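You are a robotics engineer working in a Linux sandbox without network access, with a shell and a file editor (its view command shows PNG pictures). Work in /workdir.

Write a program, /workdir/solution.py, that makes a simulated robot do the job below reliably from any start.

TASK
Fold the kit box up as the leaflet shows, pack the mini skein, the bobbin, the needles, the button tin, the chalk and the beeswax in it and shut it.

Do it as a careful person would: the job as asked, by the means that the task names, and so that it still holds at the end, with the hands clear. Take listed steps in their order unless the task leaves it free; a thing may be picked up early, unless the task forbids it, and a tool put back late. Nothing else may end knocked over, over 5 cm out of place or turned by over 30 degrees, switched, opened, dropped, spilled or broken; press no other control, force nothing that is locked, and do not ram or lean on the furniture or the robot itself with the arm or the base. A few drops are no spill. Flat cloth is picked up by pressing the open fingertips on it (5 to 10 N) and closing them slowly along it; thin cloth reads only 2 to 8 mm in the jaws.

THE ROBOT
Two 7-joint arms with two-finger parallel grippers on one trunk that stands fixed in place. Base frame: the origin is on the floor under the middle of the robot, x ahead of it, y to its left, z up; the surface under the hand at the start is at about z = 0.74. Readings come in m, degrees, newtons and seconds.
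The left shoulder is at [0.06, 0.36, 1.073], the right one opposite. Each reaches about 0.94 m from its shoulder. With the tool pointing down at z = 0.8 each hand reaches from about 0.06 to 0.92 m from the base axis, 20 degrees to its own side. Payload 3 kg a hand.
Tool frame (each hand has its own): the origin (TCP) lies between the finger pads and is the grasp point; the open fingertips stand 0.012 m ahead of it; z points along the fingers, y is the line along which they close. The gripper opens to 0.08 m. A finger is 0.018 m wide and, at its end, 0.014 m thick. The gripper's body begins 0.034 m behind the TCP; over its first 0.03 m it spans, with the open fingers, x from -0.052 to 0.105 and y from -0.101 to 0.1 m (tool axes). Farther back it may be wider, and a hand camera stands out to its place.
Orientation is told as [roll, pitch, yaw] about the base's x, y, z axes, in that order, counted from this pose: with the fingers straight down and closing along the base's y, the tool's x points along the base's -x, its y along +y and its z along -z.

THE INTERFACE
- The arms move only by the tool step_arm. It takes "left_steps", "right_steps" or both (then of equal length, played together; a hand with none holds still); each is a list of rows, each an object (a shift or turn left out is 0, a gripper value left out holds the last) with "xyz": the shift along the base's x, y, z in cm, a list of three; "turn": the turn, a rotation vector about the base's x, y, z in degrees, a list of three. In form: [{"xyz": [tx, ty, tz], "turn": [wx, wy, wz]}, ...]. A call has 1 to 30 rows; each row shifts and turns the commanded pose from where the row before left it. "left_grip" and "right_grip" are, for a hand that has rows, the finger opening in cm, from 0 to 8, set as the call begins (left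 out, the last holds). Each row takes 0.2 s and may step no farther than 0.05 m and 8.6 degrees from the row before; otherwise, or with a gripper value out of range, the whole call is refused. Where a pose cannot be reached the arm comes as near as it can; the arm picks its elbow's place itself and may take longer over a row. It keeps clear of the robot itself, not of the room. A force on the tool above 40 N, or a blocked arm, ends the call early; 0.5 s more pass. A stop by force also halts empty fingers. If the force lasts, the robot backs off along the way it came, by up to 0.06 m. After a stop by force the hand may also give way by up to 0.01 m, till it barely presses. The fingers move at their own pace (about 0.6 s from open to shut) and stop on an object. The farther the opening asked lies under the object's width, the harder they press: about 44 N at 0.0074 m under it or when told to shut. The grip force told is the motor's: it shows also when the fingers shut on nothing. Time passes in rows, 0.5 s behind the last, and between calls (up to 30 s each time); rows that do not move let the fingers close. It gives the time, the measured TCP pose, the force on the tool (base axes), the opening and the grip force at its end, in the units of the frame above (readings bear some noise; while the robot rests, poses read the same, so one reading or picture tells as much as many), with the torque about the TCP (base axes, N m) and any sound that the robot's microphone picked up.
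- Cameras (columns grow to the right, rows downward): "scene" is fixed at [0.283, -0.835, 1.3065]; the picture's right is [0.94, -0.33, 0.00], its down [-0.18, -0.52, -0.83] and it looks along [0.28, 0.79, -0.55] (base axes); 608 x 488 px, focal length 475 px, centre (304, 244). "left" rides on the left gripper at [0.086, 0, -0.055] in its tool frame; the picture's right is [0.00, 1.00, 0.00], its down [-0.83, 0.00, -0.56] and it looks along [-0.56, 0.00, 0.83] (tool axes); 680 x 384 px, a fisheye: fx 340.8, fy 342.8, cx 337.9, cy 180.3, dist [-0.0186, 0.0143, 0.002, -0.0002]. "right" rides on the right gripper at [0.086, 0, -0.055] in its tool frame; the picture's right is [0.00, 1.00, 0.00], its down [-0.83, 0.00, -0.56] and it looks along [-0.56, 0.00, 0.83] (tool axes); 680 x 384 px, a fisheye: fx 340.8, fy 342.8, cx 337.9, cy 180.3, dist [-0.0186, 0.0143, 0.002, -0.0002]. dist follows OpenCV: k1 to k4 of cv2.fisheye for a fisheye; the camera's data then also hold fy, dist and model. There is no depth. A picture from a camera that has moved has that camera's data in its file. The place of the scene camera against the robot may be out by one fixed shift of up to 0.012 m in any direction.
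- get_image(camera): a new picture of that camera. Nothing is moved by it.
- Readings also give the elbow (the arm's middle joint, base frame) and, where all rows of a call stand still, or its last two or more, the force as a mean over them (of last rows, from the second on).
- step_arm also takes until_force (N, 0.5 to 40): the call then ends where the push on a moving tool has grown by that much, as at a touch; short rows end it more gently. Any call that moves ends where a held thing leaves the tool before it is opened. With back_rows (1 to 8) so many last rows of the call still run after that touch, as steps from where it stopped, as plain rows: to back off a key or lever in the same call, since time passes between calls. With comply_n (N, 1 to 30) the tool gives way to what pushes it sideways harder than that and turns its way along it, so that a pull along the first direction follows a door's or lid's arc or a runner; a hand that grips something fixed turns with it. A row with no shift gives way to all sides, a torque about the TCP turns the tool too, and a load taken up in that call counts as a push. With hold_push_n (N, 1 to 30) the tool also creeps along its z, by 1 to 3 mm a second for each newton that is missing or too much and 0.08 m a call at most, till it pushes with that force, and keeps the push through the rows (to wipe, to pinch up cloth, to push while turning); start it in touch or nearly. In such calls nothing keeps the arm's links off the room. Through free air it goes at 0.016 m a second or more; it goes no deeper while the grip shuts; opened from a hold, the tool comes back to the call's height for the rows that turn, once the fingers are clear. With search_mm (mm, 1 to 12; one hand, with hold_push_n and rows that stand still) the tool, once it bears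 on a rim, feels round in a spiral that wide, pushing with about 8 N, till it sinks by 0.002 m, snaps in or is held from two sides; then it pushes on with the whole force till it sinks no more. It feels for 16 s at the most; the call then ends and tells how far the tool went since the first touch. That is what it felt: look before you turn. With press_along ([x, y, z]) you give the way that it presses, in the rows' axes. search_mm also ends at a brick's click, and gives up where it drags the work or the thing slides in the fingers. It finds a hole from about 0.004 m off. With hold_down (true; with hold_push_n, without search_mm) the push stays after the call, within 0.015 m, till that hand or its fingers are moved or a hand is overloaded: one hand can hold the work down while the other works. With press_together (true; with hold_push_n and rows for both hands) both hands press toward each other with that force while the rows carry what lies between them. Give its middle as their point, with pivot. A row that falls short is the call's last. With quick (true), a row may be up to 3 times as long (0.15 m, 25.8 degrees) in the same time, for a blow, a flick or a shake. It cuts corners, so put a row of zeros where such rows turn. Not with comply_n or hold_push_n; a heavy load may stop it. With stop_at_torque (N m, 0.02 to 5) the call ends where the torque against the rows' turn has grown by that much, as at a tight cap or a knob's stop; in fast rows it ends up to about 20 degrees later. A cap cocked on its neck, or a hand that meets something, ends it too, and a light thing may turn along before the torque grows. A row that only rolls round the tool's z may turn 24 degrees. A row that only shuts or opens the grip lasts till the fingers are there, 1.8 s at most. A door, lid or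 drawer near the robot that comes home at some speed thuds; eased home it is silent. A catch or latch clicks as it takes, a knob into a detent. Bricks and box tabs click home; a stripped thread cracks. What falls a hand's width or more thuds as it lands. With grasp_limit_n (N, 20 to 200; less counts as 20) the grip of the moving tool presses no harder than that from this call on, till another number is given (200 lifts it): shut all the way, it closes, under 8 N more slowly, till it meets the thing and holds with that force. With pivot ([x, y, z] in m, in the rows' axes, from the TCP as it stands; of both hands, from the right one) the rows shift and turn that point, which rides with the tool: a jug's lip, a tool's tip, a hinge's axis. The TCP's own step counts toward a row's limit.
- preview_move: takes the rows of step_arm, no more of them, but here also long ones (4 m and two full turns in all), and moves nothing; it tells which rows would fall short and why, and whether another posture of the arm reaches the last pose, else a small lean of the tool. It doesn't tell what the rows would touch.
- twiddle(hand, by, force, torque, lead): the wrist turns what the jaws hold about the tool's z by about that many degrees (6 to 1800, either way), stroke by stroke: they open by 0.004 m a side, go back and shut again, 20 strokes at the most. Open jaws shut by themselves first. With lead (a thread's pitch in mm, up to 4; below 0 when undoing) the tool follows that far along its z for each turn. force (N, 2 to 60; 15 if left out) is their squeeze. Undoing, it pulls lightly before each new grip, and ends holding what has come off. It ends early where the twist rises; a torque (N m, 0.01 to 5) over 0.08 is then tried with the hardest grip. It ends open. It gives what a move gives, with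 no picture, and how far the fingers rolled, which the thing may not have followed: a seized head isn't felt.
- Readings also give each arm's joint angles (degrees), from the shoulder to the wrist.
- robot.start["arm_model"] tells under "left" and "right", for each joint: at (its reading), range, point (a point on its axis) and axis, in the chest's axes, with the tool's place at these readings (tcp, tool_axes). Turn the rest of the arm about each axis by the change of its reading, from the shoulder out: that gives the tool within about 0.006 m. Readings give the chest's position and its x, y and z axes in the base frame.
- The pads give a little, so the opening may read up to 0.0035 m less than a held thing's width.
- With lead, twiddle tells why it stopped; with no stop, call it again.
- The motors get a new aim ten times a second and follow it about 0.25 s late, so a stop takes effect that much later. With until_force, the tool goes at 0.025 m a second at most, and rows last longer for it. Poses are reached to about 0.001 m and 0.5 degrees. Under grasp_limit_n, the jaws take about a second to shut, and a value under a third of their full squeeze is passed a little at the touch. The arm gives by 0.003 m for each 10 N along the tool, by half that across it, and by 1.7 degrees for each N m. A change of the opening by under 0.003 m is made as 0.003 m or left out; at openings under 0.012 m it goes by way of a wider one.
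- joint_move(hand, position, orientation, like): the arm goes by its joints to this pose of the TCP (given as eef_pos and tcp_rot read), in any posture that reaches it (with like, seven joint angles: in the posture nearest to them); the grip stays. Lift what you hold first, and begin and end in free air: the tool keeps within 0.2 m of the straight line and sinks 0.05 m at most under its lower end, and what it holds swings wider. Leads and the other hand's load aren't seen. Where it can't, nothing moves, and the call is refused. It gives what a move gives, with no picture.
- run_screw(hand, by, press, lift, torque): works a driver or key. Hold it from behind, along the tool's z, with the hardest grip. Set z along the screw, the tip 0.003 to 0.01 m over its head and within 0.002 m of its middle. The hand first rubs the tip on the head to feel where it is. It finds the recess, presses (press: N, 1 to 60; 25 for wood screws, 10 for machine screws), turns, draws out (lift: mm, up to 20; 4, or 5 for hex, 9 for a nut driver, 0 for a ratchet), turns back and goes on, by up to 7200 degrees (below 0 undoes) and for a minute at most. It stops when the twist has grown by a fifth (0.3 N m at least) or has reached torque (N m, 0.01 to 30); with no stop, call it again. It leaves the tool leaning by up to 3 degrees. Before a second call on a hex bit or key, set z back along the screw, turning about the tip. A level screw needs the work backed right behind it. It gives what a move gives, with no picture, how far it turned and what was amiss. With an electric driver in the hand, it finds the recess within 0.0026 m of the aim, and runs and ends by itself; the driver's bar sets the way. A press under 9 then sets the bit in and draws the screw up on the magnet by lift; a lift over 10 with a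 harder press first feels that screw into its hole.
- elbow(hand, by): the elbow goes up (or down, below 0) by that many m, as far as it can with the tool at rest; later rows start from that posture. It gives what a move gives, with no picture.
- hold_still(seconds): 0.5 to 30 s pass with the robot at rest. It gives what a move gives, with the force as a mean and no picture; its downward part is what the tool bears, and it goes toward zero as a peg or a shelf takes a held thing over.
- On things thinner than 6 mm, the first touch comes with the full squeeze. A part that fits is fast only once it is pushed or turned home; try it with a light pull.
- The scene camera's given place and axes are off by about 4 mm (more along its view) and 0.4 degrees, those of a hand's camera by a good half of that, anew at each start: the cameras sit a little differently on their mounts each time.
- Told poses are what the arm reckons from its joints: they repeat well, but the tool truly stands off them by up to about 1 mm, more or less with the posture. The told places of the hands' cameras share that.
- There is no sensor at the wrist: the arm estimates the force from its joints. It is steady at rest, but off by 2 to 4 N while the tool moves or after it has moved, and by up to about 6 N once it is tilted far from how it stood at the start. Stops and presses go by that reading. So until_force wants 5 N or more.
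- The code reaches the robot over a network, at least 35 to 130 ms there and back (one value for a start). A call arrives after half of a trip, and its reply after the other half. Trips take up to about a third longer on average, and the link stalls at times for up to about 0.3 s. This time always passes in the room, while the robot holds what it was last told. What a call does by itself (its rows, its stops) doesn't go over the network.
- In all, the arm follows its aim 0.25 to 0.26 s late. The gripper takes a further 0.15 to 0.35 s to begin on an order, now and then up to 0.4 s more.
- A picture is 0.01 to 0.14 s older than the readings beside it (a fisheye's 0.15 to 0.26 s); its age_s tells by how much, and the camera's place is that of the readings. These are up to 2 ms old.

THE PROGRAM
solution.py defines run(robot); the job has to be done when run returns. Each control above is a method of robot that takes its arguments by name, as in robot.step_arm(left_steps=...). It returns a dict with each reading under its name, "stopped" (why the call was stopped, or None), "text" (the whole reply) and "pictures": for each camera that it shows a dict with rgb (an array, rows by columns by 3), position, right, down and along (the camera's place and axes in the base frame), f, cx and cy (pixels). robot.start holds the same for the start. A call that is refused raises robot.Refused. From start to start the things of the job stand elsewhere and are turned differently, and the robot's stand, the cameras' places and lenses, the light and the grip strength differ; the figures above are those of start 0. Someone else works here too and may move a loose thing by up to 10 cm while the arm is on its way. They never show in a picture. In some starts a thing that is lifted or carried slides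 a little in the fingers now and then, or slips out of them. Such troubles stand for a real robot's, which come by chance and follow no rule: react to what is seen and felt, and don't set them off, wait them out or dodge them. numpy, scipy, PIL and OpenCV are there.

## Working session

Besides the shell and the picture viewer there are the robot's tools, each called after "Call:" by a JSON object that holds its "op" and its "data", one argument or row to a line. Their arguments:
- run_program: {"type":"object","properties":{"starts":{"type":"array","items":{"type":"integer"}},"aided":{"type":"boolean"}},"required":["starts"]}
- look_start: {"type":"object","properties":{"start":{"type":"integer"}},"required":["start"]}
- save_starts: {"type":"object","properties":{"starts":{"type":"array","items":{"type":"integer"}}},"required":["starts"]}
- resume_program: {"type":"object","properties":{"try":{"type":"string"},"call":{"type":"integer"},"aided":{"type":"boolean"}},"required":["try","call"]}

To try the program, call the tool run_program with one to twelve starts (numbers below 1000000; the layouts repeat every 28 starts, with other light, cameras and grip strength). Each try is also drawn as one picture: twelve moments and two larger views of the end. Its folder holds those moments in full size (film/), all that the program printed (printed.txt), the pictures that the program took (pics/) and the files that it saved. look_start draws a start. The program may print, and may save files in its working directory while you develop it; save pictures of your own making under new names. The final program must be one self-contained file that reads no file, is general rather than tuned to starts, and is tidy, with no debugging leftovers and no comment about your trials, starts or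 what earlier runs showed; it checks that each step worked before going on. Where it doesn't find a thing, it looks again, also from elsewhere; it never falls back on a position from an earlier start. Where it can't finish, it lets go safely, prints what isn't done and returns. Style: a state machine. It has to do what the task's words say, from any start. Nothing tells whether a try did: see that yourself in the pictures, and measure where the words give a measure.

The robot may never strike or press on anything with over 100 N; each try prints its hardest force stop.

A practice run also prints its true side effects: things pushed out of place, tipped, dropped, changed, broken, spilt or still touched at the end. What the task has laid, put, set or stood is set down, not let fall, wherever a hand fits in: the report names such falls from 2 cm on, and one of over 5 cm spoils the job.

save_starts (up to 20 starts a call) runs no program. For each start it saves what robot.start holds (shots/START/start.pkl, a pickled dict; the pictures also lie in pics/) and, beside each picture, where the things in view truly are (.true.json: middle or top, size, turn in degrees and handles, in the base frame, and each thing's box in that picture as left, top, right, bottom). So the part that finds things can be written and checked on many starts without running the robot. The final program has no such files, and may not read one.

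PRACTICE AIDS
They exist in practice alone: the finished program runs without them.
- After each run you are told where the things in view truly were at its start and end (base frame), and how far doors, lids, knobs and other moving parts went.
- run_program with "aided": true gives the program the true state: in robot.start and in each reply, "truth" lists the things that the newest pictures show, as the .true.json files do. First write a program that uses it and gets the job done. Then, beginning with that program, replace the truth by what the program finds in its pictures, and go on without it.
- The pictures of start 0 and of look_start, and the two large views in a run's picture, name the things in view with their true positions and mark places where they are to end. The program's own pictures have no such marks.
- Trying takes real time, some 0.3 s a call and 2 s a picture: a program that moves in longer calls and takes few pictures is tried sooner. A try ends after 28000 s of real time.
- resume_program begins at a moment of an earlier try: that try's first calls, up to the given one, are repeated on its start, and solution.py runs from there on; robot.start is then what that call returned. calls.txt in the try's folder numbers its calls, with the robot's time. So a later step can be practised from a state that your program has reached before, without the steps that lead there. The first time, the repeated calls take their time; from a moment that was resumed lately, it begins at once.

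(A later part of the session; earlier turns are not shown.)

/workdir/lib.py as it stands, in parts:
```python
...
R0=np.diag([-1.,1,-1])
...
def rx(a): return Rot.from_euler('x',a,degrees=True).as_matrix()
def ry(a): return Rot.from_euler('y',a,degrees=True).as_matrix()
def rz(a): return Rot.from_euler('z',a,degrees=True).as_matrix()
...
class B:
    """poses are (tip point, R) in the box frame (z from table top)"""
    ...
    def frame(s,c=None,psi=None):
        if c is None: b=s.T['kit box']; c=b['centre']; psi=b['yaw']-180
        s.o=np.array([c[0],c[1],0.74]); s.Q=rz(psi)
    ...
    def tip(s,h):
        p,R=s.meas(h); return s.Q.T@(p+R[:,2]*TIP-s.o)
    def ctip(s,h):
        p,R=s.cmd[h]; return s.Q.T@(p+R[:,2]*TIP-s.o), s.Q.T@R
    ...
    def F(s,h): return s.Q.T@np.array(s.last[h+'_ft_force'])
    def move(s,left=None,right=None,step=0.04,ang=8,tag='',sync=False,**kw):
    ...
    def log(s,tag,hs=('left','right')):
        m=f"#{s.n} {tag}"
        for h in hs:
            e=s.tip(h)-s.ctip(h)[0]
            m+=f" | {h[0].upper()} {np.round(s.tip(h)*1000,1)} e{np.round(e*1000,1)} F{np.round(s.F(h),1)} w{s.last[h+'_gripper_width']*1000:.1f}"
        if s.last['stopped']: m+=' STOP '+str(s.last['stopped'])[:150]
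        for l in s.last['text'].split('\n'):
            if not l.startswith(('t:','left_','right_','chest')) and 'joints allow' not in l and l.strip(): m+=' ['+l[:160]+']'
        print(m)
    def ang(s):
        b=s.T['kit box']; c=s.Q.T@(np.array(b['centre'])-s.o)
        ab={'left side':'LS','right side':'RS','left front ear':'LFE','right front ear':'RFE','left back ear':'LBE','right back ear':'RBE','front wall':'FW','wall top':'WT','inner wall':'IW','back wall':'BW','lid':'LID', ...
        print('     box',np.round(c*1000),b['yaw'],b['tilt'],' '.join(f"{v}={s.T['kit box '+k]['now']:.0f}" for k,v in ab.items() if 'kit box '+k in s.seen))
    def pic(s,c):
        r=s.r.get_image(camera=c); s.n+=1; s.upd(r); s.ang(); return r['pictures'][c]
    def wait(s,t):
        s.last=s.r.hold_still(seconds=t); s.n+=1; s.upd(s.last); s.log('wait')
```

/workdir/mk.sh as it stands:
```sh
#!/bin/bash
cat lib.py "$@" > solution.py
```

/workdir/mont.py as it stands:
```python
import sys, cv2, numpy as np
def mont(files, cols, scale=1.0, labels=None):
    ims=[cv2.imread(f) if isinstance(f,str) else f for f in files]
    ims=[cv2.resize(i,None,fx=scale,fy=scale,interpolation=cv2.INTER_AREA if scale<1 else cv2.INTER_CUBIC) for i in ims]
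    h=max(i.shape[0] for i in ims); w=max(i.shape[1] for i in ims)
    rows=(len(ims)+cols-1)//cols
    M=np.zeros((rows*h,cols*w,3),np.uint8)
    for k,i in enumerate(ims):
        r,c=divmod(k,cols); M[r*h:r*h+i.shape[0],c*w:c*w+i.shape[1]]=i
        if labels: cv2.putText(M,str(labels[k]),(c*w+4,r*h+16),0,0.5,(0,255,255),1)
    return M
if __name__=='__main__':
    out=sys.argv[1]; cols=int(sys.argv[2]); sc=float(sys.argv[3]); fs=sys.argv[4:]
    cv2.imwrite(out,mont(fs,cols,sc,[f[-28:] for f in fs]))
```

Call:
{"op": "run_program", "data": {
  "starts": [5],
  "aided": true
}}

```text
start 5: the program ran to its end; ended at 12 s after 8 calls; force stops 0; side effects: kit is still touched; picture: runs/004_start5/film.png
truly, at the start (base frame, m): kit box middle [0.52, -0.049, 0.741], turned -178.0 degrees; mini skein middle [0.419, 0.186, 0.75], turned 85.0 degrees; kit box inside top [0.52, -0.051, 0.743], turned -178.0 degrees; bobbin middle [0.54, 0.451, 0.75], turned 163.0 degrees; needles middle [0.577, 0.351, 0.748], turned 84.0 degrees; button tin middle [0.641, 0.221, 0.749], turned 156.0 degrees; chalk middle [0.461, 0.264, 0.748], turned 158.0 degrees; beeswax middle [0.628, 0.452, 0.748], turned 153.0 degrees; kit box front wall middle [0.516, 0.084, 0.741], turned to -0.0 degrees (shut 90.0, open 0.0); kit box wall top middle [0.516, 0.114, 0.741], turned to -0.0 degrees (shut 90.0, open 0.0); kit box inner wall middle [0.515, 0.143, 0.741], turned to 0.0 degrees (shut 90.0, open 0.0); kit box left front ear middle [0.644, 0.087, 0.741], turned to -0.0 degrees (shut 90.0, open 0.0); kit box left side middle [0.648, -0.046, 0.741], turned to 0.0 degrees (shut 90.0, open 0.0); kit box right front ear middle [0.389, 0.08, 0.741], turned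 to -0.0 degrees (shut 90.0, open 0.0); kit box right side middle [0.392, -0.053, 0.741], turned to 0.0 degrees (shut 90.0, open 0.0); kit box back wall middle [0.524, -0.182, 0.741], turned to -0.0 degrees (shut 90.0, open 0.0)
truly, at the end (base frame, m): kit box middle [0.52, -0.049, 0.741], turned -179.0 degrees; mini skein middle [0.419, 0.186, 0.75], turned 85.0 degrees; kit box inside top [0.52, -0.051, 0.743], turned -179.0 degrees; bobbin middle [0.54, 0.451, 0.75], turned 163.0 degrees; needles middle [0.577, 0.351, 0.748], turned 84.0 degrees; button tin middle [0.641, 0.221, 0.749], turned 156.0 degrees; chalk middle [0.461, 0.264, 0.748], turned 158.0 degrees; beeswax middle [0.628, 0.452, 0.748], turned 153.0 degrees; kit box front wall middle [0.517, 0.084, 0.741], turned to 0.0 degrees (shut 90.0, open 0.0); kit box right side middle [0.392, -0.053, 0.741], turned to 0.0 degrees (shut 90.0, open 0.0); kit box right back ear middle [0.396, -0.185, 0.742], turned to 0.0 degrees (shut 90.0, open 0.0); kit box wall top middle [0.516, 0.114, 0.742], turned to -0.0 degrees (shut 90.0, open 0.0); kit box inner wall middle [0.515, 0.143, 0.742], turned to -0.0 degrees (shut 90.0, open 0.0); kit box right front ear middle [0.389, 0.08, 0.742], turned to 0.0 degrees (shut 90.0, open 0.0); kit box left front ear middle [0.645, 0.086, 0.741], turned to 0.0 degrees (shut 90.0, open 0.0); kit box left side middle [0.648, -0.046, 0.741], turned to 0.0 degrees (shut 90.0, open 0.0)
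truly, parts that move: kit box front wall turns from 90 (shut) to 0 (open) degrees: -0 at the start, -0 to -0 on the way, 0 at the end; kit box wall top turns from 90 (shut) to 0 (open) degrees: -0 at the start, -0 to -0 on the way, -0 at the end; kit box inner wall turns from 90 (shut) to 0 (open) degrees: 0 at the start, 0 to 0 on the way, -0 at the end; kit box left front ear turns from 90 (shut) to 0 (open) degrees: -0 at the start, -0 to -0 on the way, 0 at the end; kit box left side turns from 90 (shut) to 0 (open) degrees: 0 at the start, 0 to 0 on the way, 0 at the end; kit box right front ear turns from 90 (shut) to 0 (open) degrees: -0 at the start, -0 to -0 on the way, 0 at the end; kit box right side turns from 90 (shut) to 0 (open) degrees: 0 at the start, 0 to 0 on the way, 0 at the end; kit box back wall turns from 90 (shut) to 0 (open) degrees: -0 at the start, -0 to -0 on the way, -0 at the end
#1 above | L [ -0.6 100.2 150.3] e[-0.6  0.2  0.3] F[-1.7 -0.4  1.7] w0.0 | R [-175.5  -60.   150.1] e[-0.5 -0.   0.1] F[ 0.1 -2.   0.9] w0.0
#2 low | L [-0.2 70.1 20.4] e[-0.2  0.1  0.4] F[-1.4 -0.9  1.9] w0.0 | R [-175.   -60.    20.2] e[0.  0.  0.2] F[-0.8 -0.5  0.4] w0.0
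     box [0. 0. 1.] -178.0 0 LS=0 RS=0 LFE=-0 RFE=-0 RBE=0 FW=-0 WT=-0 IW=0
#4 touch | L [ 0.5 70.3  6.5] e[0. 0. 0.] F[-2.4  0.3  5.2] w0.0 STOP stopped in row 7 (left hand): the force on the tool changed by as much as was asked; the commanded pose now lies on the row's line, as far along as th [stopped in row 7 (left hand): the force on the tool changed by as much as was asked; the commanded pose now lies on the row's line, as far along as the tool got]
#5 hold | L [ 0.7 70.2  6.3] e[0. 0. 0.] F[-5.1  0.9 15.5] w0.0
t: 8.0
left_eef_pos: [0.5181, 0.0262, 0.7572]
left_tcp_rot: [-0.1, 24.9, 91.7]
left_ft_force: [-5.1, 0.7, 15.5]
left_mean force: [-4.74, 0.61, 13.97]
left_still pressing with: 15
left_wrist_torque: [0.06, -0.17, 0.1]
left_gripper_width: 0.0
left_gripper_force: 26.3
left_joint angles: [6.9, 39.1, 28.7, 126.5, 36.5, 6.3, 83.8]
left_elbow: [0.309, 0.2899, 1.2731]
right_eef_pos: [0.3467, -0.1155, 0.7722]
right_tcp_rot: [-0.2, 0.0, 2.0]
right_ft_force: [0.1, -0.7, -1.0]
right_mean force: [0.16, -0.62, -0.98]
right_wrist_torque: [0.13, 0.12, -0.1]
right_gripper_width: 0.0
right_gripper_force: 27.1
right_joint angles: [36.2, 16.4, 2.4, 157.7, -7.9, 6.0, 44.4]
right_elbow: [0.1939, -0.258, 1.353]
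left joints allow a turn about the tool's z of: [360.0, -50.0]
chest position: [-0.0002, 0.0001, 1.0729]
chest axes: [[1.0, 0.0, 0.0003], [0.0, 1.0, 0.0], [-0.0003, 0.0, 1.0]]
#6 touch | R [-175.4  -60.6   -9.8] e[-0.4 -0.6  0.2] F[ 0.1 -1.5 -0.4] w0.0
#7 wait | L [ 0.7 70.2  6.3] e[ 0. -0.  0.] F[-4.9  0.8 15.4] w0.0 | R [-175.4  -60.6   -9.7] e[-0.4 -0.6  0.3] F[ 0.1 -1.5 -0.2] w0.0
     box [0. 0. 1.] -179.0 0 LS=0 RS=0 LFE=0 RFE=0 RBE=0 FW=0 WT=-0 IW=-0
```

```bash
cd /workdir; ls runs/004_start5/film runs/004_start5/pics; python3 mont.py v/a.png 2 1.2 runs/004_start5/pics/00[1-9]*.png runs/004_start5/pics/01*.png 2>/dev/null || python3 mont.py v/a.png 2 1.2 runs/004_start5/pics/00[1-9]*.png
```

```text
runs/004_start5/film:
00_0s.png
01_0s.png
02_5s.png
03_5s.png
04_5s.png
05_5s.png
06_11s.png
07_11s.png
08_11s.png
09_11s.png
10_12s.png
11_12s.png

runs/004_start5/pics:
000_left.json
000_left.png
000_right.json
000_right.png
000_scene.json
000_scene.png
003_scene.json
003_scene.png
009_right.json
009_right.png
```

View /workdir/runs/004_start5/film.png

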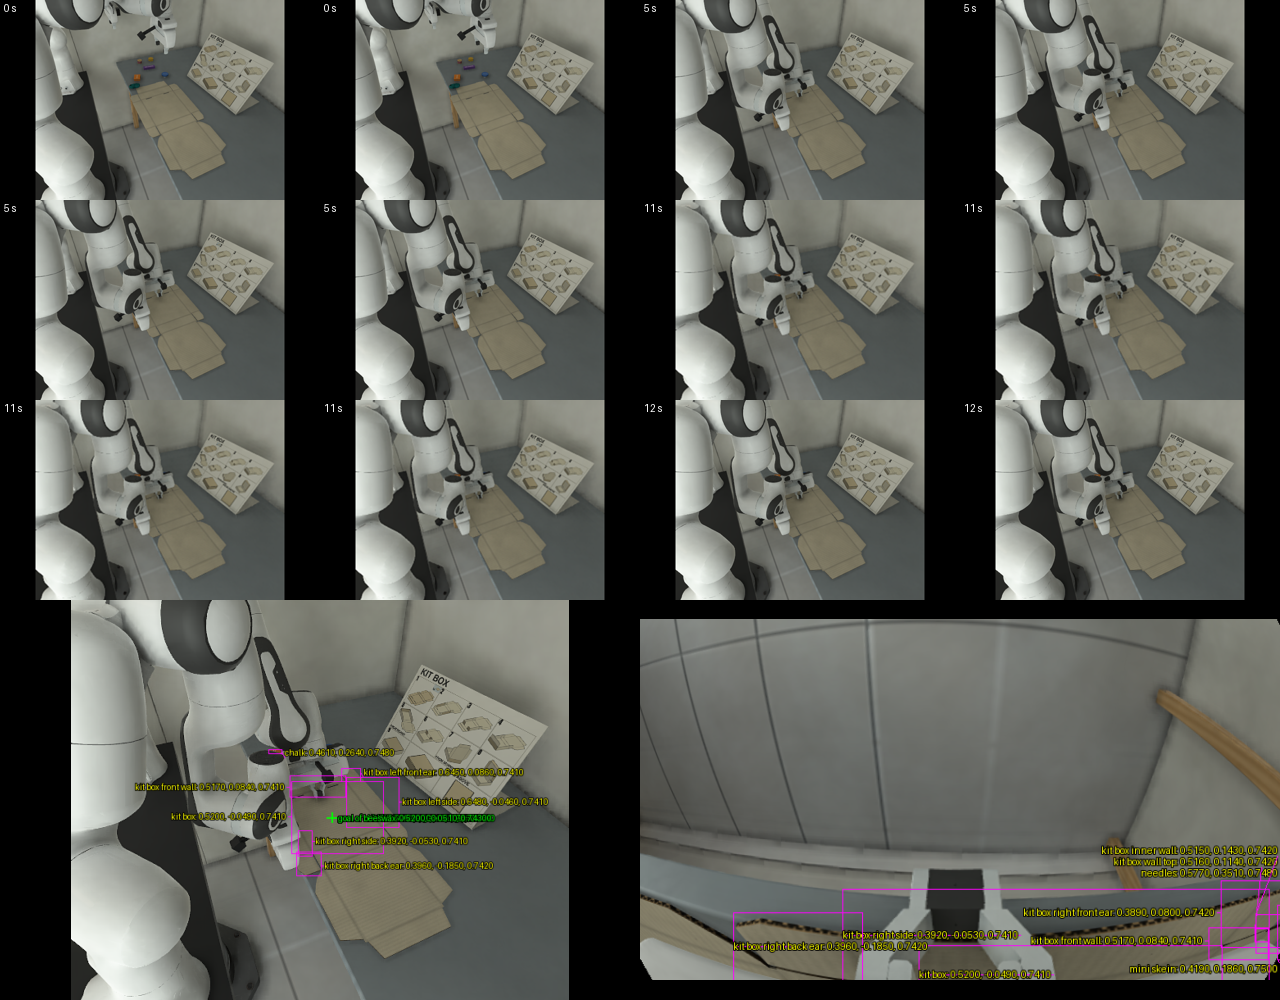

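```bash
cd /workdir; cat > e.py <<'E'
def run(robot):
    b=B(robot); b.frame()
    RL=rx(-25)@rz(90)@R0
    RR=R0
    b.move(left=[([0.02,0.1,0.15],RL),([0.02,0.07,0.012],RL)],right=[([-0.175,-0.04,0.15],RR),([-0.175,-0.04,0.02],RR)],left_grip=0,right_grip=0,tag='above')
    b.move(left=[([0.02,0.07,-0.01],RL)],until_force=6,step=0.003,tag='touch')
    b.move(left=[b.ctip('left')]*4,hold_push_n=20,hold_down=True,press_along=[0,0,-1],tag='hold')
    b.move(right=[([-0.168,-0.04,0.0005],RR)],step=0.01)
    b.move(right=[([-0.158,-0.04,0.0005],RR)],until_force=5,step=0.002,tag='edge')
    b.pic('right')
    p=b.ctip('right')[0]
    for dz,du in((0.004,0.0005),(0.008,0.001),(0.015,0.003),(0.025,0.008)):
        b.move(right=[(p+[du,0,dz],RR)],step=0.002); b.ang()
    b.pic('right')
    for u,z in((-0.135,0.025),(-0.12,0.025),(-0.112,0.025)):
        b.move(right=[([u,-0.04,z],RR)],step=0.005); b.ang()
    b.move(right=[([-0.16,-0.04,0.03],RR)],step=0.01); b.ang()
    b.wait(3); b.ang()
    for u,z in((-0.10,0.035),(-0.085,0.035),(-0.07,0.025),(-0.06,0.015),(-0.06,0.009)):
        b.move(right=[([-0.112,-0.04,0.035],RR),([u,-0.04,z],RR)],step=0.01); b.ang()
        b.move(right=[([-0.112,-0.04,0.035],RR),([-0.16,-0.04,0.035],RR)],step=0.01); b.ang()
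    b.wait(10); b.ang()
    b.pic('right')
E
./mk.sh e.py; sed -i "s/if not l.startswith(('t:','left_','right_','chest'))/if not l.startswith(('t:','left_','right_','chest','stopped in'))/; s/str(s.last\['stopped'\])\[:150\]/str(s.last['stopped'])[8:75]/" lib.py; ./mk.sh e.py
```

```text
(no output)
```

Call:
{"op": "run_program", "data": {
  "starts": [5],
  "aided": true
}}

```text
start 5: the program ran to its end; ended at 61 s after 28 calls; force stops 0; side effects: kit is still touched; picture: runs/005_start5/film.png
truly, at the start (base frame, m): kit box middle [0.52, -0.049, 0.741], turned -178.0 degrees; mini skein middle [0.419, 0.186, 0.75], turned 85.0 degrees; kit box inside top [0.52, -0.051, 0.743], turned -178.0 degrees; bobbin middle [0.54, 0.451, 0.75], turned 163.0 degrees; needles middle [0.577, 0.351, 0.748], turned 84.0 degrees; button tin middle [0.641, 0.221, 0.749], turned 156.0 degrees; chalk middle [0.461, 0.264, 0.748], turned 158.0 degrees; beeswax middle [0.628, 0.452, 0.748], turned 153.0 degrees; kit box front wall middle [0.516, 0.084, 0.741], turned to -0.0 degrees (shut 90.0, open 0.0); kit box wall top middle [0.516, 0.114, 0.741], turned to -0.0 degrees (shut 90.0, open 0.0); kit box inner wall middle [0.515, 0.143, 0.741], turned to 0.0 degrees (shut 90.0, open 0.0); kit box left front ear middle [0.644, 0.087, 0.741], turned to -0.0 degrees (shut 90.0, open 0.0); kit box left side middle [0.648, -0.046, 0.741], turned to 0.0 degrees (shut 90.0, open 0.0); kit box right front ear middle [0.389, 0.08, 0.741], turned to -0.0 degrees (shut 90.0, open 0.0); kit box right side middle [0.392, -0.053, 0.741], turned to 0.0 degrees (shut 90.0, open 0.0); kit box back wall middle [0.524, -0.182, 0.741], turned to -0.0 degrees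 (shut 90.0, open 0.0)
truly, at the end (base frame, m): kit box middle [0.523, -0.049, 0.741], turned -178.0 degrees; mini skein middle [0.419, 0.186, 0.75], turned 85.0 degrees; kit box inside top [0.523, -0.051, 0.743], turned -178.0 degrees; bobbin middle [0.54, 0.451, 0.75], turned 163.0 degrees; needles middle [0.577, 0.351, 0.748], turned 84.0 degrees; button tin middle [0.641, 0.221, 0.749], turned 156.0 degrees; chalk middle [0.461, 0.264, 0.748], turned 158.0 degrees; beeswax middle [0.628, 0.452, 0.748], turned 153.0 degrees; kit box front wall middle [0.519, 0.084, 0.741], turned to 0.0 degrees (shut 90.0, open 0.0); kit box right side middle [0.395, -0.054, 0.741], turned to 0.0 degrees (shut 90.0, open 0.0); kit box wall top middle [0.518, 0.114, 0.742], turned to -0.0 degrees (shut 90.0, open 0.0); kit box right back ear middle [0.4, -0.186, 0.742], turned to 0.0 degrees (shut 90.0, open 0.0); kit box inner wall middle [0.517, 0.143, 0.742], turned to -0.0 degrees (shut 90.0, open 0.0); kit box left front ear middle [0.647, 0.087, 0.742], turned to 0.0 degrees (shut 90.0, open 0.0); kit box left side middle [0.651, -0.045, 0.742], turned to 0.0 degrees (shut 90.0, open 0.0); kit box right front ear middle [0.391, 0.079, 0.742], turned to 0.0 degrees (shut 90.0, open 0.0)
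truly, parts that move: kit box front wall turns from 90 (shut) to 0 (open) degrees: -0 at the start, -0 to -0 on the way, 0 at the end; kit box wall top turns from 90 (shut) to 0 (open) degrees: -0 at the start, -0 to -0 on the way, -0 at the end; kit box inner wall turns from 90 (shut) to 0 (open) degrees: 0 at the start, 0 to 0 on the way, -0 at the end; kit box left front ear turns from 90 (shut) to 0 (open) degrees: -0 at the start, -0 to -0 on the way, 0 at the end; kit box left side turns from 90 (shut) to 0 (open) degrees: 0 at the start, 0 to 0 on the way, 0 at the end; kit box right front ear turns from 90 (shut) to 0 (open) degrees: -0 at the start, -0 to -0 on the way, 0 at the end; kit box right side turns from 90 (shut) to 0 (open) degrees: 0 at the start, 0 to 0 on the way, 0 at the end; kit box back wall turns from 90 (shut) to 0 (open) degrees: -0 at the start, -0 to -0 on the way, 0 at the end
  box [ 3. -0.  1.] -178.0 0 LS=0 RS=0 LFE=0 RFE=0 RBE=0 FW=0 WT=-0 IW=-0
#13  | R [-119.6  -38.7   25.4] e[0.4 1.3 0.4] F[ 0.2 -1.4  0. ] w0.0
     box [ 3. -0.  1.] -178.0 0 LS=0 RS=0 LFE=0 RFE=0 RBE=0 FW=0 WT=-0 IW=-0
#14  | R [-112.5  -38.8   24.8] e[-0.5  1.2 -0.2] F[-0.1 -1.7  0.6] w0.0
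     box [ 3. -0.  1.] -178.0 0 LS=0 RS=0 LFE=0 RBE=0 FW=0 WT=-0 IW=-0 BW=0
#15  | R [-160.3  -39.4   29.5] e[-0.3  0.6 -0.5] F[ 0.  -1.9 -0.7] w0.0
     box [ 3. -0.  1.] -178.0 0 LS=0 RS=0 LFE=0 RFE=0 RBE=0 FW=0 WT=-0 IW=-0
#16 wait | L [22.6 70.   6.5] e[1.  0.1 0.4] F[-1.9 -0.  19.1] w0.0 | R [-160.   -39.3   29.6] e[-0.   0.7 -0.4] F[ 0.  -1.9 -0.7] w0.0
     box [ 3. -0.  1.] -178.0 0 LS=0 RS=0 LFE=0 RFE=0 RBE=0 FW=0 WT=-0 IW=-0
#17  | R [-100.5  -39.2   35.4] e[-0.5  0.8  0.4] F[-0.3 -1.2  0.2] w0.0
     box [ 3. -0.  1.] -178.0 0 LS=0 RS=0 LFE=0 RBE=0 FW=0 WT=-0 IW=-0 BW=0
#18  | R [-159.7  -39.1   35. ] e[0.3 0.9 0. ] F[ 0.2 -1.2 -0.9] w0.0
     box [ 3. -0.  1.] -178.0 0 LS=0 RS=0 LFE=0 RFE=0 RBE=0 FW=0 WT=-0 IW=-0
#19  | R [-85.  -39.2  34.7] e[-0.   0.8 -0.3] F[ 0.4 -2.4  0.2] w0.0
     box [ 3. -0.  1.] -178.0 0 LS=0 RS=0 LFE=0 RBE=0 FW=0 WT=-0 IW=-0 BW=0
#20  | R [-159.6  -39.    34.9] e[ 0.4  1.  -0.1] F[ 1.3 -1.2 -0.3] w0.0
     box [ 3. -0.  1.] -178.0 0 LS=0 RS=0 LFE=0 RFE=0 RBE=0 FW=0 WT=-0 IW=-0
#21  | R [-70.6 -39.1  24.8] e[-0.6  0.9 -0.2] F[-0.8 -0.9  0.5] w0.0
     box [ 3. -0.  1.] -178.0 0 LS=0 RS=0 LFE=0 RBE=0 FW=0 WT=-0 IW=-0 BW=0
#22  | R [-160.   -39.    35.4] e[-0.   1.   0.4] F[-0.1 -0.9  0.4] w0.0
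     box [ 3. -0.  1.] -178.0 0 LS=0 RS=0 LFE=0 RFE=0 RBE=0 FW=0 WT=-0 IW=-0
#23  | R [-59.7 -39.4  15.2] e[0.3 0.6 0.2] F[-0.5 -2.  -0.9] w0.0
     box [ 3. -0.  1.] -178.0 0 LS=0 RS=0 LFE=0 RBE=0 FW=0 WT=-0 IW=-0 BW=0
#24  | R [-160.4  -39.4   35.1] e[-0.4  0.6  0.1] F[ 1.  -1.2  0.6] w0.0
     box [ 3. -0.  1.] -178.0 0 LS=0 RS=0 LFE=0 RFE=0 RBE=0 FW=0 WT=-0 IW=-0
#25  | R [-60.8 -39.4   9.5] e[-0.8  0.6  0.5] F[ 0.3 -0.9  0.3] w0.0
     box [ 3. -0.  1.] -178.0 0 LS=0 RS=0 LFE=0 RBE=0 FW=0 WT=-0 IW=-0 BW=0
#26  | R [-160.4  -38.9   34.8] e[-0.4  1.1 -0.2] F[ 0.4 -0.6 -0.6] w0.0
     box [ 3. -0.  1.] -178.0 0 LS=0 RS=0 LFE=0 RFE=0 RBE=0 FW=0 WT=-0 IW=-0
#27 wait | L [22.6 70.   6.5] e[1.  0.1 0.4] F[-1.8  0.1 19.2] w0.0 | R [-160.2  -38.9   34.7] e[-0.2  1.1 -0.3] F[ 0.6 -0.6 -0.5] w0.0
     box [ 3. -0.  1.] -178.0 0 LS=0 RS=0 LFE=0 RFE=0 RBE=0 FW=0 WT=-0 IW=-0
     box [ 3. -0.  1.] -178.0 0 LS=0 RS=0 LFE=0 RFE=0 RBE=0 FW=0 WT=-0 IW=-0
```

```bash
cd /workdir; head -20 runs/005_start5/printed.txt; python3 mont.py v/a.png 2 1.2 $(ls runs/005_start5/pics/*.png | tail -3 | head -2)
```

```text
#1 above | L [20.3 70.3 12.2] e[0.3 0.3 0.2] F[-0.7 -0.5  2. ] w0.0 | R [-175.   -39.4   20.2] e[0.  0.6 0.2] F[ 0.6 -2.7  0. ] w0.0
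#2 touch | L [19.8 70.5  6.6] e[0. 0. 0.] F[-0.8 -0.4  4.1] w0.0 STOP in row 4 (left hand): the force on the tool changed by as much as w
#3 hold | L [21.6 69.9  6.1] e[0. 0. 0.] F[-4.3  0.2 19.8] w0.0
#4  | R [-169.1  -39.2    1.1] e[-1.1  0.8  0.6] F[-0.1 -0.5  1.1] w0.0
#5 edge | R [-161.1  -40.1    1.2] e[0. 0. 0.] F[-0.6 -1.4  0.3] w0.0 STOP in row 5 (right hand): the force on the tool changed by as much as 
     box [ 3. -0.  1.] -178.0 0 LS=0 RS=0 LFE=0 RFE=0 RBE=0 FW=0 WT=-0 IW=-0
#7  | R [-160.6  -39.2    4.6] e[-0.   0.9 -0.6] F[ 0.3 -1.4  0.1] w0.0
     box [ 3. -0.  1.] -178.0 0 LS=0 RS=0 LFE=0 RFE=0 RBE=0 FW=0 WT=-0 IW=-0
#8  | R [-160.2  -39.6    8.9] e[-0.   0.5 -0.3] F[-0.7 -1.6 -0.4] w0.0
     box [ 3. -0.  1.] -178.0 0 LS=0 RS=0 LFE=0 RFE=0 RBE=0 FW=0 WT=-0 IW=-0
#9  | R [-158.2  -39.6   16.5] e[-0.   0.5  0.3] F[ 0.3 -0.9 -0.6] w0.0
     box [ 3. -0.  1.] -178.0 0 LS=0 RS=0 LFE=0 RFE=0 RBE=0 FW=0 WT=-0 IW=-0
#10  | R [-153.5  -39.7   26.5] e[-0.3  0.3  0.3] F[-0.5 -1.4 -0.2] w0.0
     box [ 3. -0.  1.] -178.0 0 LS=0 RS=0 LFE=0 RFE=0 RBE=0 FW=0 WT=-0 IW=-0
     box [ 3. -0.  1.] -178.0 0 LS=0 RS=0 LFE=0 RFE=0 RBE=0 FW=0 WT=-0 IW=-0
#12  | R [-135.5  -39.2   25.3] e[-0.5  0.8  0.3] F[-0.5 -1.3  0.9] w0.0
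     box [ 3. -0.  1.] -178.0 0 LS=0 RS=0 LFE=0 RFE=0 RBE=0 FW=0 WT=-0 IW=-0
#13  | R [-119.6  -38.7   25.4] e[0.4 1.3 0.4] F[ 0.2 -1.4  0. ] w0.0
     box [ 3. -0.  1.] -178.0 0 LS=0 RS=0 LFE=0 RFE=0 RBE=0 FW=0 WT=-0 IW=-0
#14  | R [-112.5  -38.8   24.8] e[-0.5  1.2 -0.2] F[-0.1 -1.7  0.6] w0.0
```

View /workdir/v/a.png

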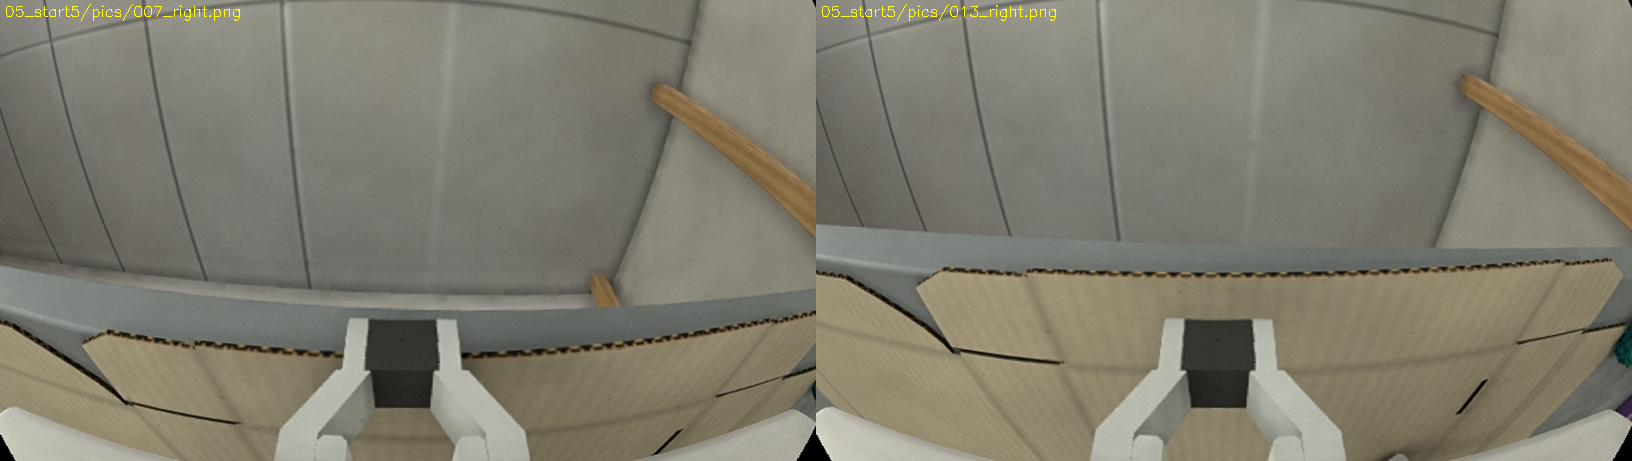

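```bash
cd /workdir; python3 - <<'E'
s=open('lib.py').read()
s=s.replace('''        print(m)
    def ang(s):''','''        print(m+s.angs())
    def ang(s): print('   ',s.angs())
    def angs(s):''')
s=s.replace('''        print('     box',np.round(c*1000),b['yaw'],b['tilt'],' '.join(f"{v}={s.T['kit box '+k]['now']:.0f}" for k,v in ab.items() if 'kit box '+k in s.seen))''',
'''        s.A={v:s.T['kit box '+k]['now'] for k,v in ab.items() if 'kit box '+k in s.T}
        return f" || {c[0]*1000:.0f},{c[1]*1000:.0f},{c[2]*1000:.0f} y{b['yaw']:.0f} t{b['tilt']} "+' '.join(f"{v}={s.T['kit box '+k]['now']:.0f}" for k,v in ab.items() if 'kit box '+k in s.seen and abs(s.T['kit box '+k]['now'])>0.6)''')
s=s.replace('''m+=f" | {h[0].upper()} {np.round(s.tip(h)*1000,1)} e{np.round(e*1000,1)} F{np.round(s.F(h),1)} w{s.last[h+'_gripper_width']*1000:.1f}"''',
'''f=lambda a,d=1:','.join(f'{x:.{d}f}' for x in a)
            m+=f" {h[0].upper()} {f(s.tip(h)*1000)} e{f(e*1000)} F{f(s.F(h),0)}"+(f" w{s.last[h+'_gripper_width']*1000:.1f}" if s.last[h+'_gripper_width']>0.0003 else '')''')
s=s.replace("str(s.last['stopped'])[8:75]","str(s.last['stopped'])[8:60]")
open('lib.py','w').write(s)
E
cat > e.py <<'E'
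def run(robot):
    b=B(robot); b.frame()
    RL=rx(-25)@rz(90)@R0
    RR=R0
    b.move(left=[([0.02,0.1,0.15],RL),([0.02,0.07,0.012],RL)],right=[([-0.175,-0.04,0.15],RR),([-0.175,-0.04,0.02],RR)],left_grip=0,right_grip=0,tag='above')
    b.move(left=[([0.02,0.07,-0.01],RL)],until_force=6,step=0.003,tag='touch')
    b.move(left=[b.ctip('left')]*4,hold_push_n=20,hold_down=True,press_along=[0,0,-1],tag='hold')
    b.move(right=[([-0.168,-0.04,0.0],RR)],step=0.01)
    b.move(right=[([-0.158,-0.04,0.0],RR)],step=0.002,tag='edge')
    p=b.ctip('right')[0]
    for dz,du in((0.002,0.0005),(0.004,0.001),(0.008,0.002),(0.015,0.004),(0.025,0.01)):
        b.move(right=[(p+[du,0,dz],RR)],step=0.002)
    if b.A['RS']<5: return
    for u,z in((-0.135,0.025),(-0.12,0.025),(-0.112,0.025)):
        b.move(right=[([u,-0.04,z],RR)],step=0.005)
    b.move(right=[([-0.16,-0.04,0.03],RR)],step=0.01)
    b.wait(3)
    for u,z in((-0.10,0.035),(-0.085,0.035),(-0.07,0.025),(-0.06,0.015),(-0.06,0.009)):
        b.move(right=[([-0.112,-0.04,0.035],RR),([u,-0.04,z],RR)],step=0.01)
        b.move(right=[([-0.112,-0.04,0.035],RR),([-0.16,-0.04,0.035],RR)],step=0.01)
    b.wait(10)
    b.pic('right')
E
./mk.sh e.py
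```

```text
(no output)
```

Call:
{"op": "run_program", "data": {
  "starts": [5],
  "aided": true
}}

```text
start 5: the program ran to its end; ended at 17 s after 10 calls; force stops 0; side effects: kit is still touched; picture: runs/006_start5/film.png
truly, at the start (base frame, m): kit box middle [0.52, -0.049, 0.741], turned -178.0 degrees; mini skein middle [0.419, 0.186, 0.75], turned 85.0 degrees; kit box inside top [0.52, -0.051, 0.743], turned -178.0 degrees; bobbin middle [0.54, 0.451, 0.75], turned 163.0 degrees; needles middle [0.577, 0.351, 0.748], turned 84.0 degrees; button tin middle [0.641, 0.221, 0.749], turned 156.0 degrees; chalk middle [0.461, 0.264, 0.748], turned 158.0 degrees; beeswax middle [0.628, 0.452, 0.748], turned 153.0 degrees; kit box front wall middle [0.516, 0.084, 0.741], turned to -0.0 degrees (shut 90.0, open 0.0); kit box wall top middle [0.516, 0.114, 0.741], turned to -0.0 degrees (shut 90.0, open 0.0); kit box inner wall middle [0.515, 0.143, 0.741], turned to 0.0 degrees (shut 90.0, open 0.0); kit box left front ear middle [0.644, 0.087, 0.741], turned to -0.0 degrees (shut 90.0, open 0.0); kit box left side middle [0.648, -0.046, 0.741], turned to 0.0 degrees (shut 90.0, open 0.0); kit box right front ear middle [0.389, 0.08, 0.741], turned to -0.0 degrees (shut 90.0, open 0.0); kit box right side middle [0.392, -0.053, 0.741], turned to 0.0 degrees (shut 90.0, open 0.0); kit box back wall middle [0.524, -0.182, 0.741], turned to -0.0 degrees (shut 90.0, open 0.0)
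truly, at the end (base frame, m): kit box middle [0.524, -0.049, 0.741], turned -178.0 degrees; mini skein middle [0.419, 0.186, 0.75], turned 85.0 degrees; kit box inside top [0.524, -0.051, 0.743], turned -178.0 degrees; bobbin middle [0.54, 0.451, 0.75], turned 163.0 degrees; needles middle [0.577, 0.351, 0.748], turned 84.0 degrees; button tin middle [0.641, 0.221, 0.749], turned 156.0 degrees; chalk middle [0.461, 0.264, 0.748], turned 158.0 degrees; beeswax middle [0.628, 0.452, 0.748], turned 153.0 degrees; kit box right side middle [0.396, -0.054, 0.742], turned to 0.8 degrees (shut 90.0, open 0.0); kit box front wall middle [0.519, 0.084, 0.741], turned to 0.0 degrees (shut 90.0, open 0.0); kit box wall top middle [0.518, 0.114, 0.742], turned to -0.0 degrees (shut 90.0, open 0.0); kit box right back ear middle [0.402, -0.187, 0.742], turned to 0.0 degrees (shut 90.0, open 0.0); kit box inner wall middle [0.517, 0.143, 0.742], turned to -0.0 degrees (shut 90.0, open 0.0); kit box left front ear middle [0.647, 0.089, 0.742], turned to 0.0 degrees (shut 90.0, open 0.0); kit box left side middle [0.652, -0.044, 0.742], turned to 0.0 degrees (shut 90.0, open 0.0); kit box right front ear middle [0.391, 0.078, 0.742], turned to 0.0 degrees (shut 90.0, open 0.0)
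truly, parts that move: kit box front wall turns from 90 (shut) to 0 (open) degrees: -0 at the start, -0 to -0 on the way, 0 at the end; kit box wall top turns from 90 (shut) to 0 (open) degrees: -0 at the start, -0 to -0 on the way, -0 at the end; kit box inner wall turns from 90 (shut) to 0 (open) degrees: 0 at the start, 0 to 0 on the way, -0 at the end; kit box left front ear turns from 90 (shut) to 0 (open) degrees: -0 at the start, -0 to -0 on the way, 0 at the end; kit box left side turns from 90 (shut) to 0 (open) degrees: 0 at the start, 0 to 0 on the way, 0 at the end; kit box right front ear turns from 90 (shut) to 0 (open) degrees: -0 at the start, -0 to -0 on the way, 0 at the end; kit box right side turns from 90 (shut) to 0 (open) degrees: 0 at the start, 0 to 1.4 on the way, 0.8 at the end; kit box back wall turns from 90 (shut) to 0 (open) degrees: -0 at the start, -0 to -0 on the way, -0 at the end
#1 above L 20.3,70.3,12.2 e0.3,0.3,0.2 F-1,-0,2 R -175.0,-39.4,20.2 e0.0,0.6,0.2 F1,-3,0 || 0,0,1 y-178 t0 
#2 touch L 19.8,70.5,6.6 e0.0,0.0,0.0 F-1,-0,4 STOP in row 4 (left hand): the force on the tool changed  || 0,0,1 y-178 t0 
#3 hold L 21.6,69.9,6.1 e0.0,0.0,0.0 F-4,0,20 || 1,-1,1 y-179 t0 
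#4  R -168.8,-39.3,-0.1 e-0.8,0.7,-0.1 F-1,-1,1 || 1,-1,1 y-179 t0 
#5 edge R -160.3,-40.1,0.2 e-2.3,-0.1,0.2 F-5,-2,2 || 3,-0,1 y-178 t0 
#6  R -159.5,-40.1,1.4 e-2.0,-0.1,-0.6 F-4,-2,-1 || 4,-0,1 y-178 t0 RS=1
#7  R -158.9,-39.9,3.1 e-1.9,0.1,-0.9 F-5,-1,0 || 4,-0,1 y-178 t0 RS=1
#8  R -156.1,-38.8,8.1 e-0.1,1.2,0.1 F1,-1,0 || 4,-0,1 y-178 t0 RS=1
#9  R -155.1,-39.0,15.5 e-1.1,1.0,0.5 F1,-1,1 || 4,-0,1 y-178 t0 RS=1
#10  R -148.7,-39.5,25.1 e-0.7,0.5,0.1 F0,-3,0 || 4,-0,1 y-178 t0 RS=1
```

```bash
cd /workdir; cat > e.py <<'E'
def run(robot):
    b=B(robot); b.frame([0.52,-0.049],2)
    RR=ry(-3)@rz(90)@R0      # camera toward -v ; closing line along u
    def P(u,z,v=-0.05): return (np.array([u,v,z])+ry(-3)@[0.04,0,0],RR)
    b.move(right=[([-0.175,-0.04,0.1],R0),P(-0.16,0.1),P(-0.159,0.01)],right_grip=8)
    b.move(right=[P(-0.157,-0.005)],step=0.003,until_force=5)
    z=b.tip('right')[2]-0.04*np.sin(np.radians(3))
    b.move(right=[P(-0.149,z+0.0003)],step=0.002,tag='edge')
    b.pic('right')
    for dz,du in((0.002,0.0002),(0.004,0.0005),(0.008,0.0015),(0.015,0.004),(0.025,0.01)):
        b.move(right=[P(-0.149+du,z+dz)],step=0.002)
    b.pic('right')
    if b.A['RS']<5: return
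    for u,z in((-0.125,0.025),(-0.11,0.025),(-0.103,0.025)):
        b.move(right=[P(u,z)],step=0.005)
    b.move(right=[P(-0.15,0.025)],step=0.01)
    b.wait(3)
    for u,z in((-0.09,0.035),(-0.075,0.03),(-0.06,0.022)):
        b.move(right=[P(-0.105,0.03),P(u,z)],step=0.01)
        b.move(right=[P(-0.105,0.03),P(-0.13,0.03)],step=0.01)
    b.wait(10)
    b.pic('right')
E
./mk.sh e.py
```

```text
(no output)
```

Call:
{"op": "resume_program", "data": {
  "try": "006_start5",
  "call": 3,
  "aided": true
}}

```text
start 5: the program ran to its end; ended at 21 s after 10 calls; force stops 0; side effects: kit is still touched; picture: runs/007_start5/film.png
truly, at the start (base frame, m): kit box middle [0.52, -0.049, 0.741], turned -178.0 degrees; mini skein middle [0.419, 0.186, 0.75], turned 85.0 degrees; kit box inside top [0.52, -0.051, 0.743], turned -178.0 degrees; bobbin middle [0.54, 0.451, 0.75], turned 163.0 degrees; needles middle [0.577, 0.351, 0.748], turned 84.0 degrees; button tin middle [0.641, 0.221, 0.749], turned 156.0 degrees; chalk middle [0.461, 0.264, 0.748], turned 158.0 degrees; beeswax middle [0.628, 0.452, 0.748], turned 153.0 degrees; kit box front wall middle [0.516, 0.084, 0.741], turned to -0.0 degrees (shut 90.0, open 0.0); kit box wall top middle [0.516, 0.114, 0.741], turned to -0.0 degrees (shut 90.0, open 0.0); kit box inner wall middle [0.515, 0.143, 0.741], turned to 0.0 degrees (shut 90.0, open 0.0); kit box left front ear middle [0.644, 0.087, 0.741], turned to -0.0 degrees (shut 90.0, open 0.0); kit box left side middle [0.648, -0.046, 0.741], turned to 0.0 degrees (shut 90.0, open 0.0); kit box right front ear middle [0.389, 0.08, 0.741], turned to -0.0 degrees (shut 90.0, open 0.0); kit box right side middle [0.392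, -0.053, 0.741], turned to 0.0 degrees (shut 90.0, open 0.0); kit box back wall middle [0.524, -0.182, 0.741], turned to -0.0 degrees (shut 90.0, open 0.0)
truly, at the end (base frame, m): kit box middle [0.524, -0.049, 0.741], turned -178.0 degrees; mini skein middle [0.419, 0.186, 0.75], turned 85.0 degrees; kit box inside top [0.525, -0.051, 0.743], turned -178.0 degrees; bobbin middle [0.54, 0.451, 0.75], turned 163.0 degrees; needles middle [0.577, 0.351, 0.748], turned 84.0 degrees; button tin middle [0.641, 0.221, 0.749], turned 156.0 degrees; chalk middle [0.461, 0.264, 0.748], turned 158.0 degrees; beeswax middle [0.628, 0.452, 0.748], turned 153.0 degrees; kit box front wall middle [0.519, 0.084, 0.742], turned to 0.0 degrees (shut 90.0, open 0.0); kit box right side middle [0.396, -0.054, 0.742], turned to 0.8 degrees (shut 90.0, open 0.0); kit box wall top middle [0.518, 0.114, 0.742], turned to -0.0 degrees (shut 90.0, open 0.0); kit box right back ear middle [0.402, -0.186, 0.742], turned to 0.0 degrees (shut 90.0, open 0.0); kit box inner wall middle [0.517, 0.143, 0.742], turned to -0.0 degrees (shut 90.0, open 0.0); kit box left front ear middle [0.647, 0.089, 0.742], turned to 0.0 degrees (shut 90.0, open 0.0); kit box left side middle [0.653, -0.044, 0.742], turned to 0.0 degrees (shut 90.0, open 0.0); kit box back wall middle [0.53, -0.182, 0.741], turned to 0.0 degrees (shut 90.0, open 0.0)
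truly, parts that move: kit box front wall turns from 90 (shut) to 0 (open) degrees: -0 at the start, -0 to -0 on the way, 0 at the end; kit box wall top turns from 90 (shut) to 0 (open) degrees: -0 at the start, -0 to -0 on the way, -0 at the end; kit box inner wall turns from 90 (shut) to 0 (open) degrees: 0 at the start, 0 to 0 on the way, -0 at the end; kit box left front ear turns from 90 (shut) to 0 (open) degrees: -0 at the start, -0 to -0 on the way, 0 at the end; kit box left side turns from 90 (shut) to 0 (open) degrees: 0 at the start, 0 to 0 on the way, 0 at the end; kit box right front ear turns from 90 (shut) to 0 (open) degrees: -0 at the start, -0 to -0 on the way, 0 at the end; kit box right side turns from 90 (shut) to 0 (open) degrees: 0 at the start, 0 to 2.1 on the way, 0.8 at the end; kit box back wall turns from 90 (shut) to 0 (open) degrees: -0 at the start, -0 to -0 on the way, 0 at the end
#1  R -118.6,-50.1,12.4 e0.5,-0.1,0.3 F0,-0,-0 w80.1 || 1,-1,1 y-179 t0 
#2  R -117.1,-50.0,1.1 e0.0,0.0,0.0 F-0,-2,1 w80.1 STOP in row 6 (right hand): the force on the tool changed || 1,-1,1 y-179 t0 
#3 edge R -111.7,-50.8,1.3 e-2.6,-0.8,-0.1 F-6,-3,3 w80.1 || 3,-0,1 y-178 t0 
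     || 3,-0,1 y-178 t0 
#5  R -110.3,-50.7,2.6 e-1.4,-0.7,-0.5 F-5,-3,-1 w80.1 || 4,-0,1 y-178 t0 RS=1
#6  R -110.2,-50.5,3.7 e-1.7,-0.5,-1.4 F-4,-3,-1 w80.1 || 4,-0,1 y-178 t0 RS=2
#7  R -108.3,-49.8,8.8 e-0.7,0.2,-0.3 F1,-1,0 w80.1 || 4,-0,1 y-178 t0 RS=1
#8  R -105.4,-50.2,15.9 e-0.4,-0.2,-0.2 F-1,-1,1 w80.1 || 4,-0,1 y-178 t0 RS=1
#9  R -99.3,-50.9,26.4 e-0.3,-0.9,0.3 F0,-3,0 w80.1 || 4,-0,1 y-178 t0 RS=1
     || 4,-0,1 y-178 t0 RS=1
```

```bash
cd /workdir; cat > e.py <<'E'
def run(robot):
    b=B(robot); b.frame([0.52,-0.049],2)
    RR=ry(-3)@rz(90)@R0      # camera toward -v ; closing line along u
    def P(u,z,v=-0.02): return (np.array([u,v,z])+ry(-3)@[0.04,0,0],RR)
    b.move(left=[b.ctip('left')]*4,hold_push_n=28,hold_down=True,press_along=[0,0,-1],tag='hold')
    b.move(right=[([-0.175,-0.04,0.1],R0),P(-0.16,0.1),P(-0.159,0.01)],right_grip=8)
    b.move(right=[P(-0.157,-0.005)],step=0.003,until_force=5)
    z=b.tip('right')[2]-0.04*np.sin(np.radians(3))
    b.move(right=[P(-0.145,z+0.0003)],step=0.003,tag='edge')
    b.move(right=[P(-0.145+du,z+dz) for dz,du in((0.003,0.0003),(0.006,0.001),(0.01,0.003),(0.015,0.006),(0.02,0.012))],step=0.01)
    b.pic('right')
    if b.A['RS']<5: return
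    for u,z in((-0.125,0.025),(-0.11,0.025),(-0.103,0.025)):
        b.move(right=[P(u,z)],step=0.005)
    b.move(right=[P(-0.15,0.025)],step=0.01)
    b.wait(3)
    for u,z in((-0.09,0.035),(-0.075,0.03),(-0.06,0.022)):
        b.move(right=[P(-0.105,0.03),P(u,z)],step=0.01)
        b.move(right=[P(-0.105,0.03),P(-0.13,0.03)],step=0.01)
    b.wait(10)
    b.pic('right')
E
./mk.sh e.py
```

```text
(no output)
```

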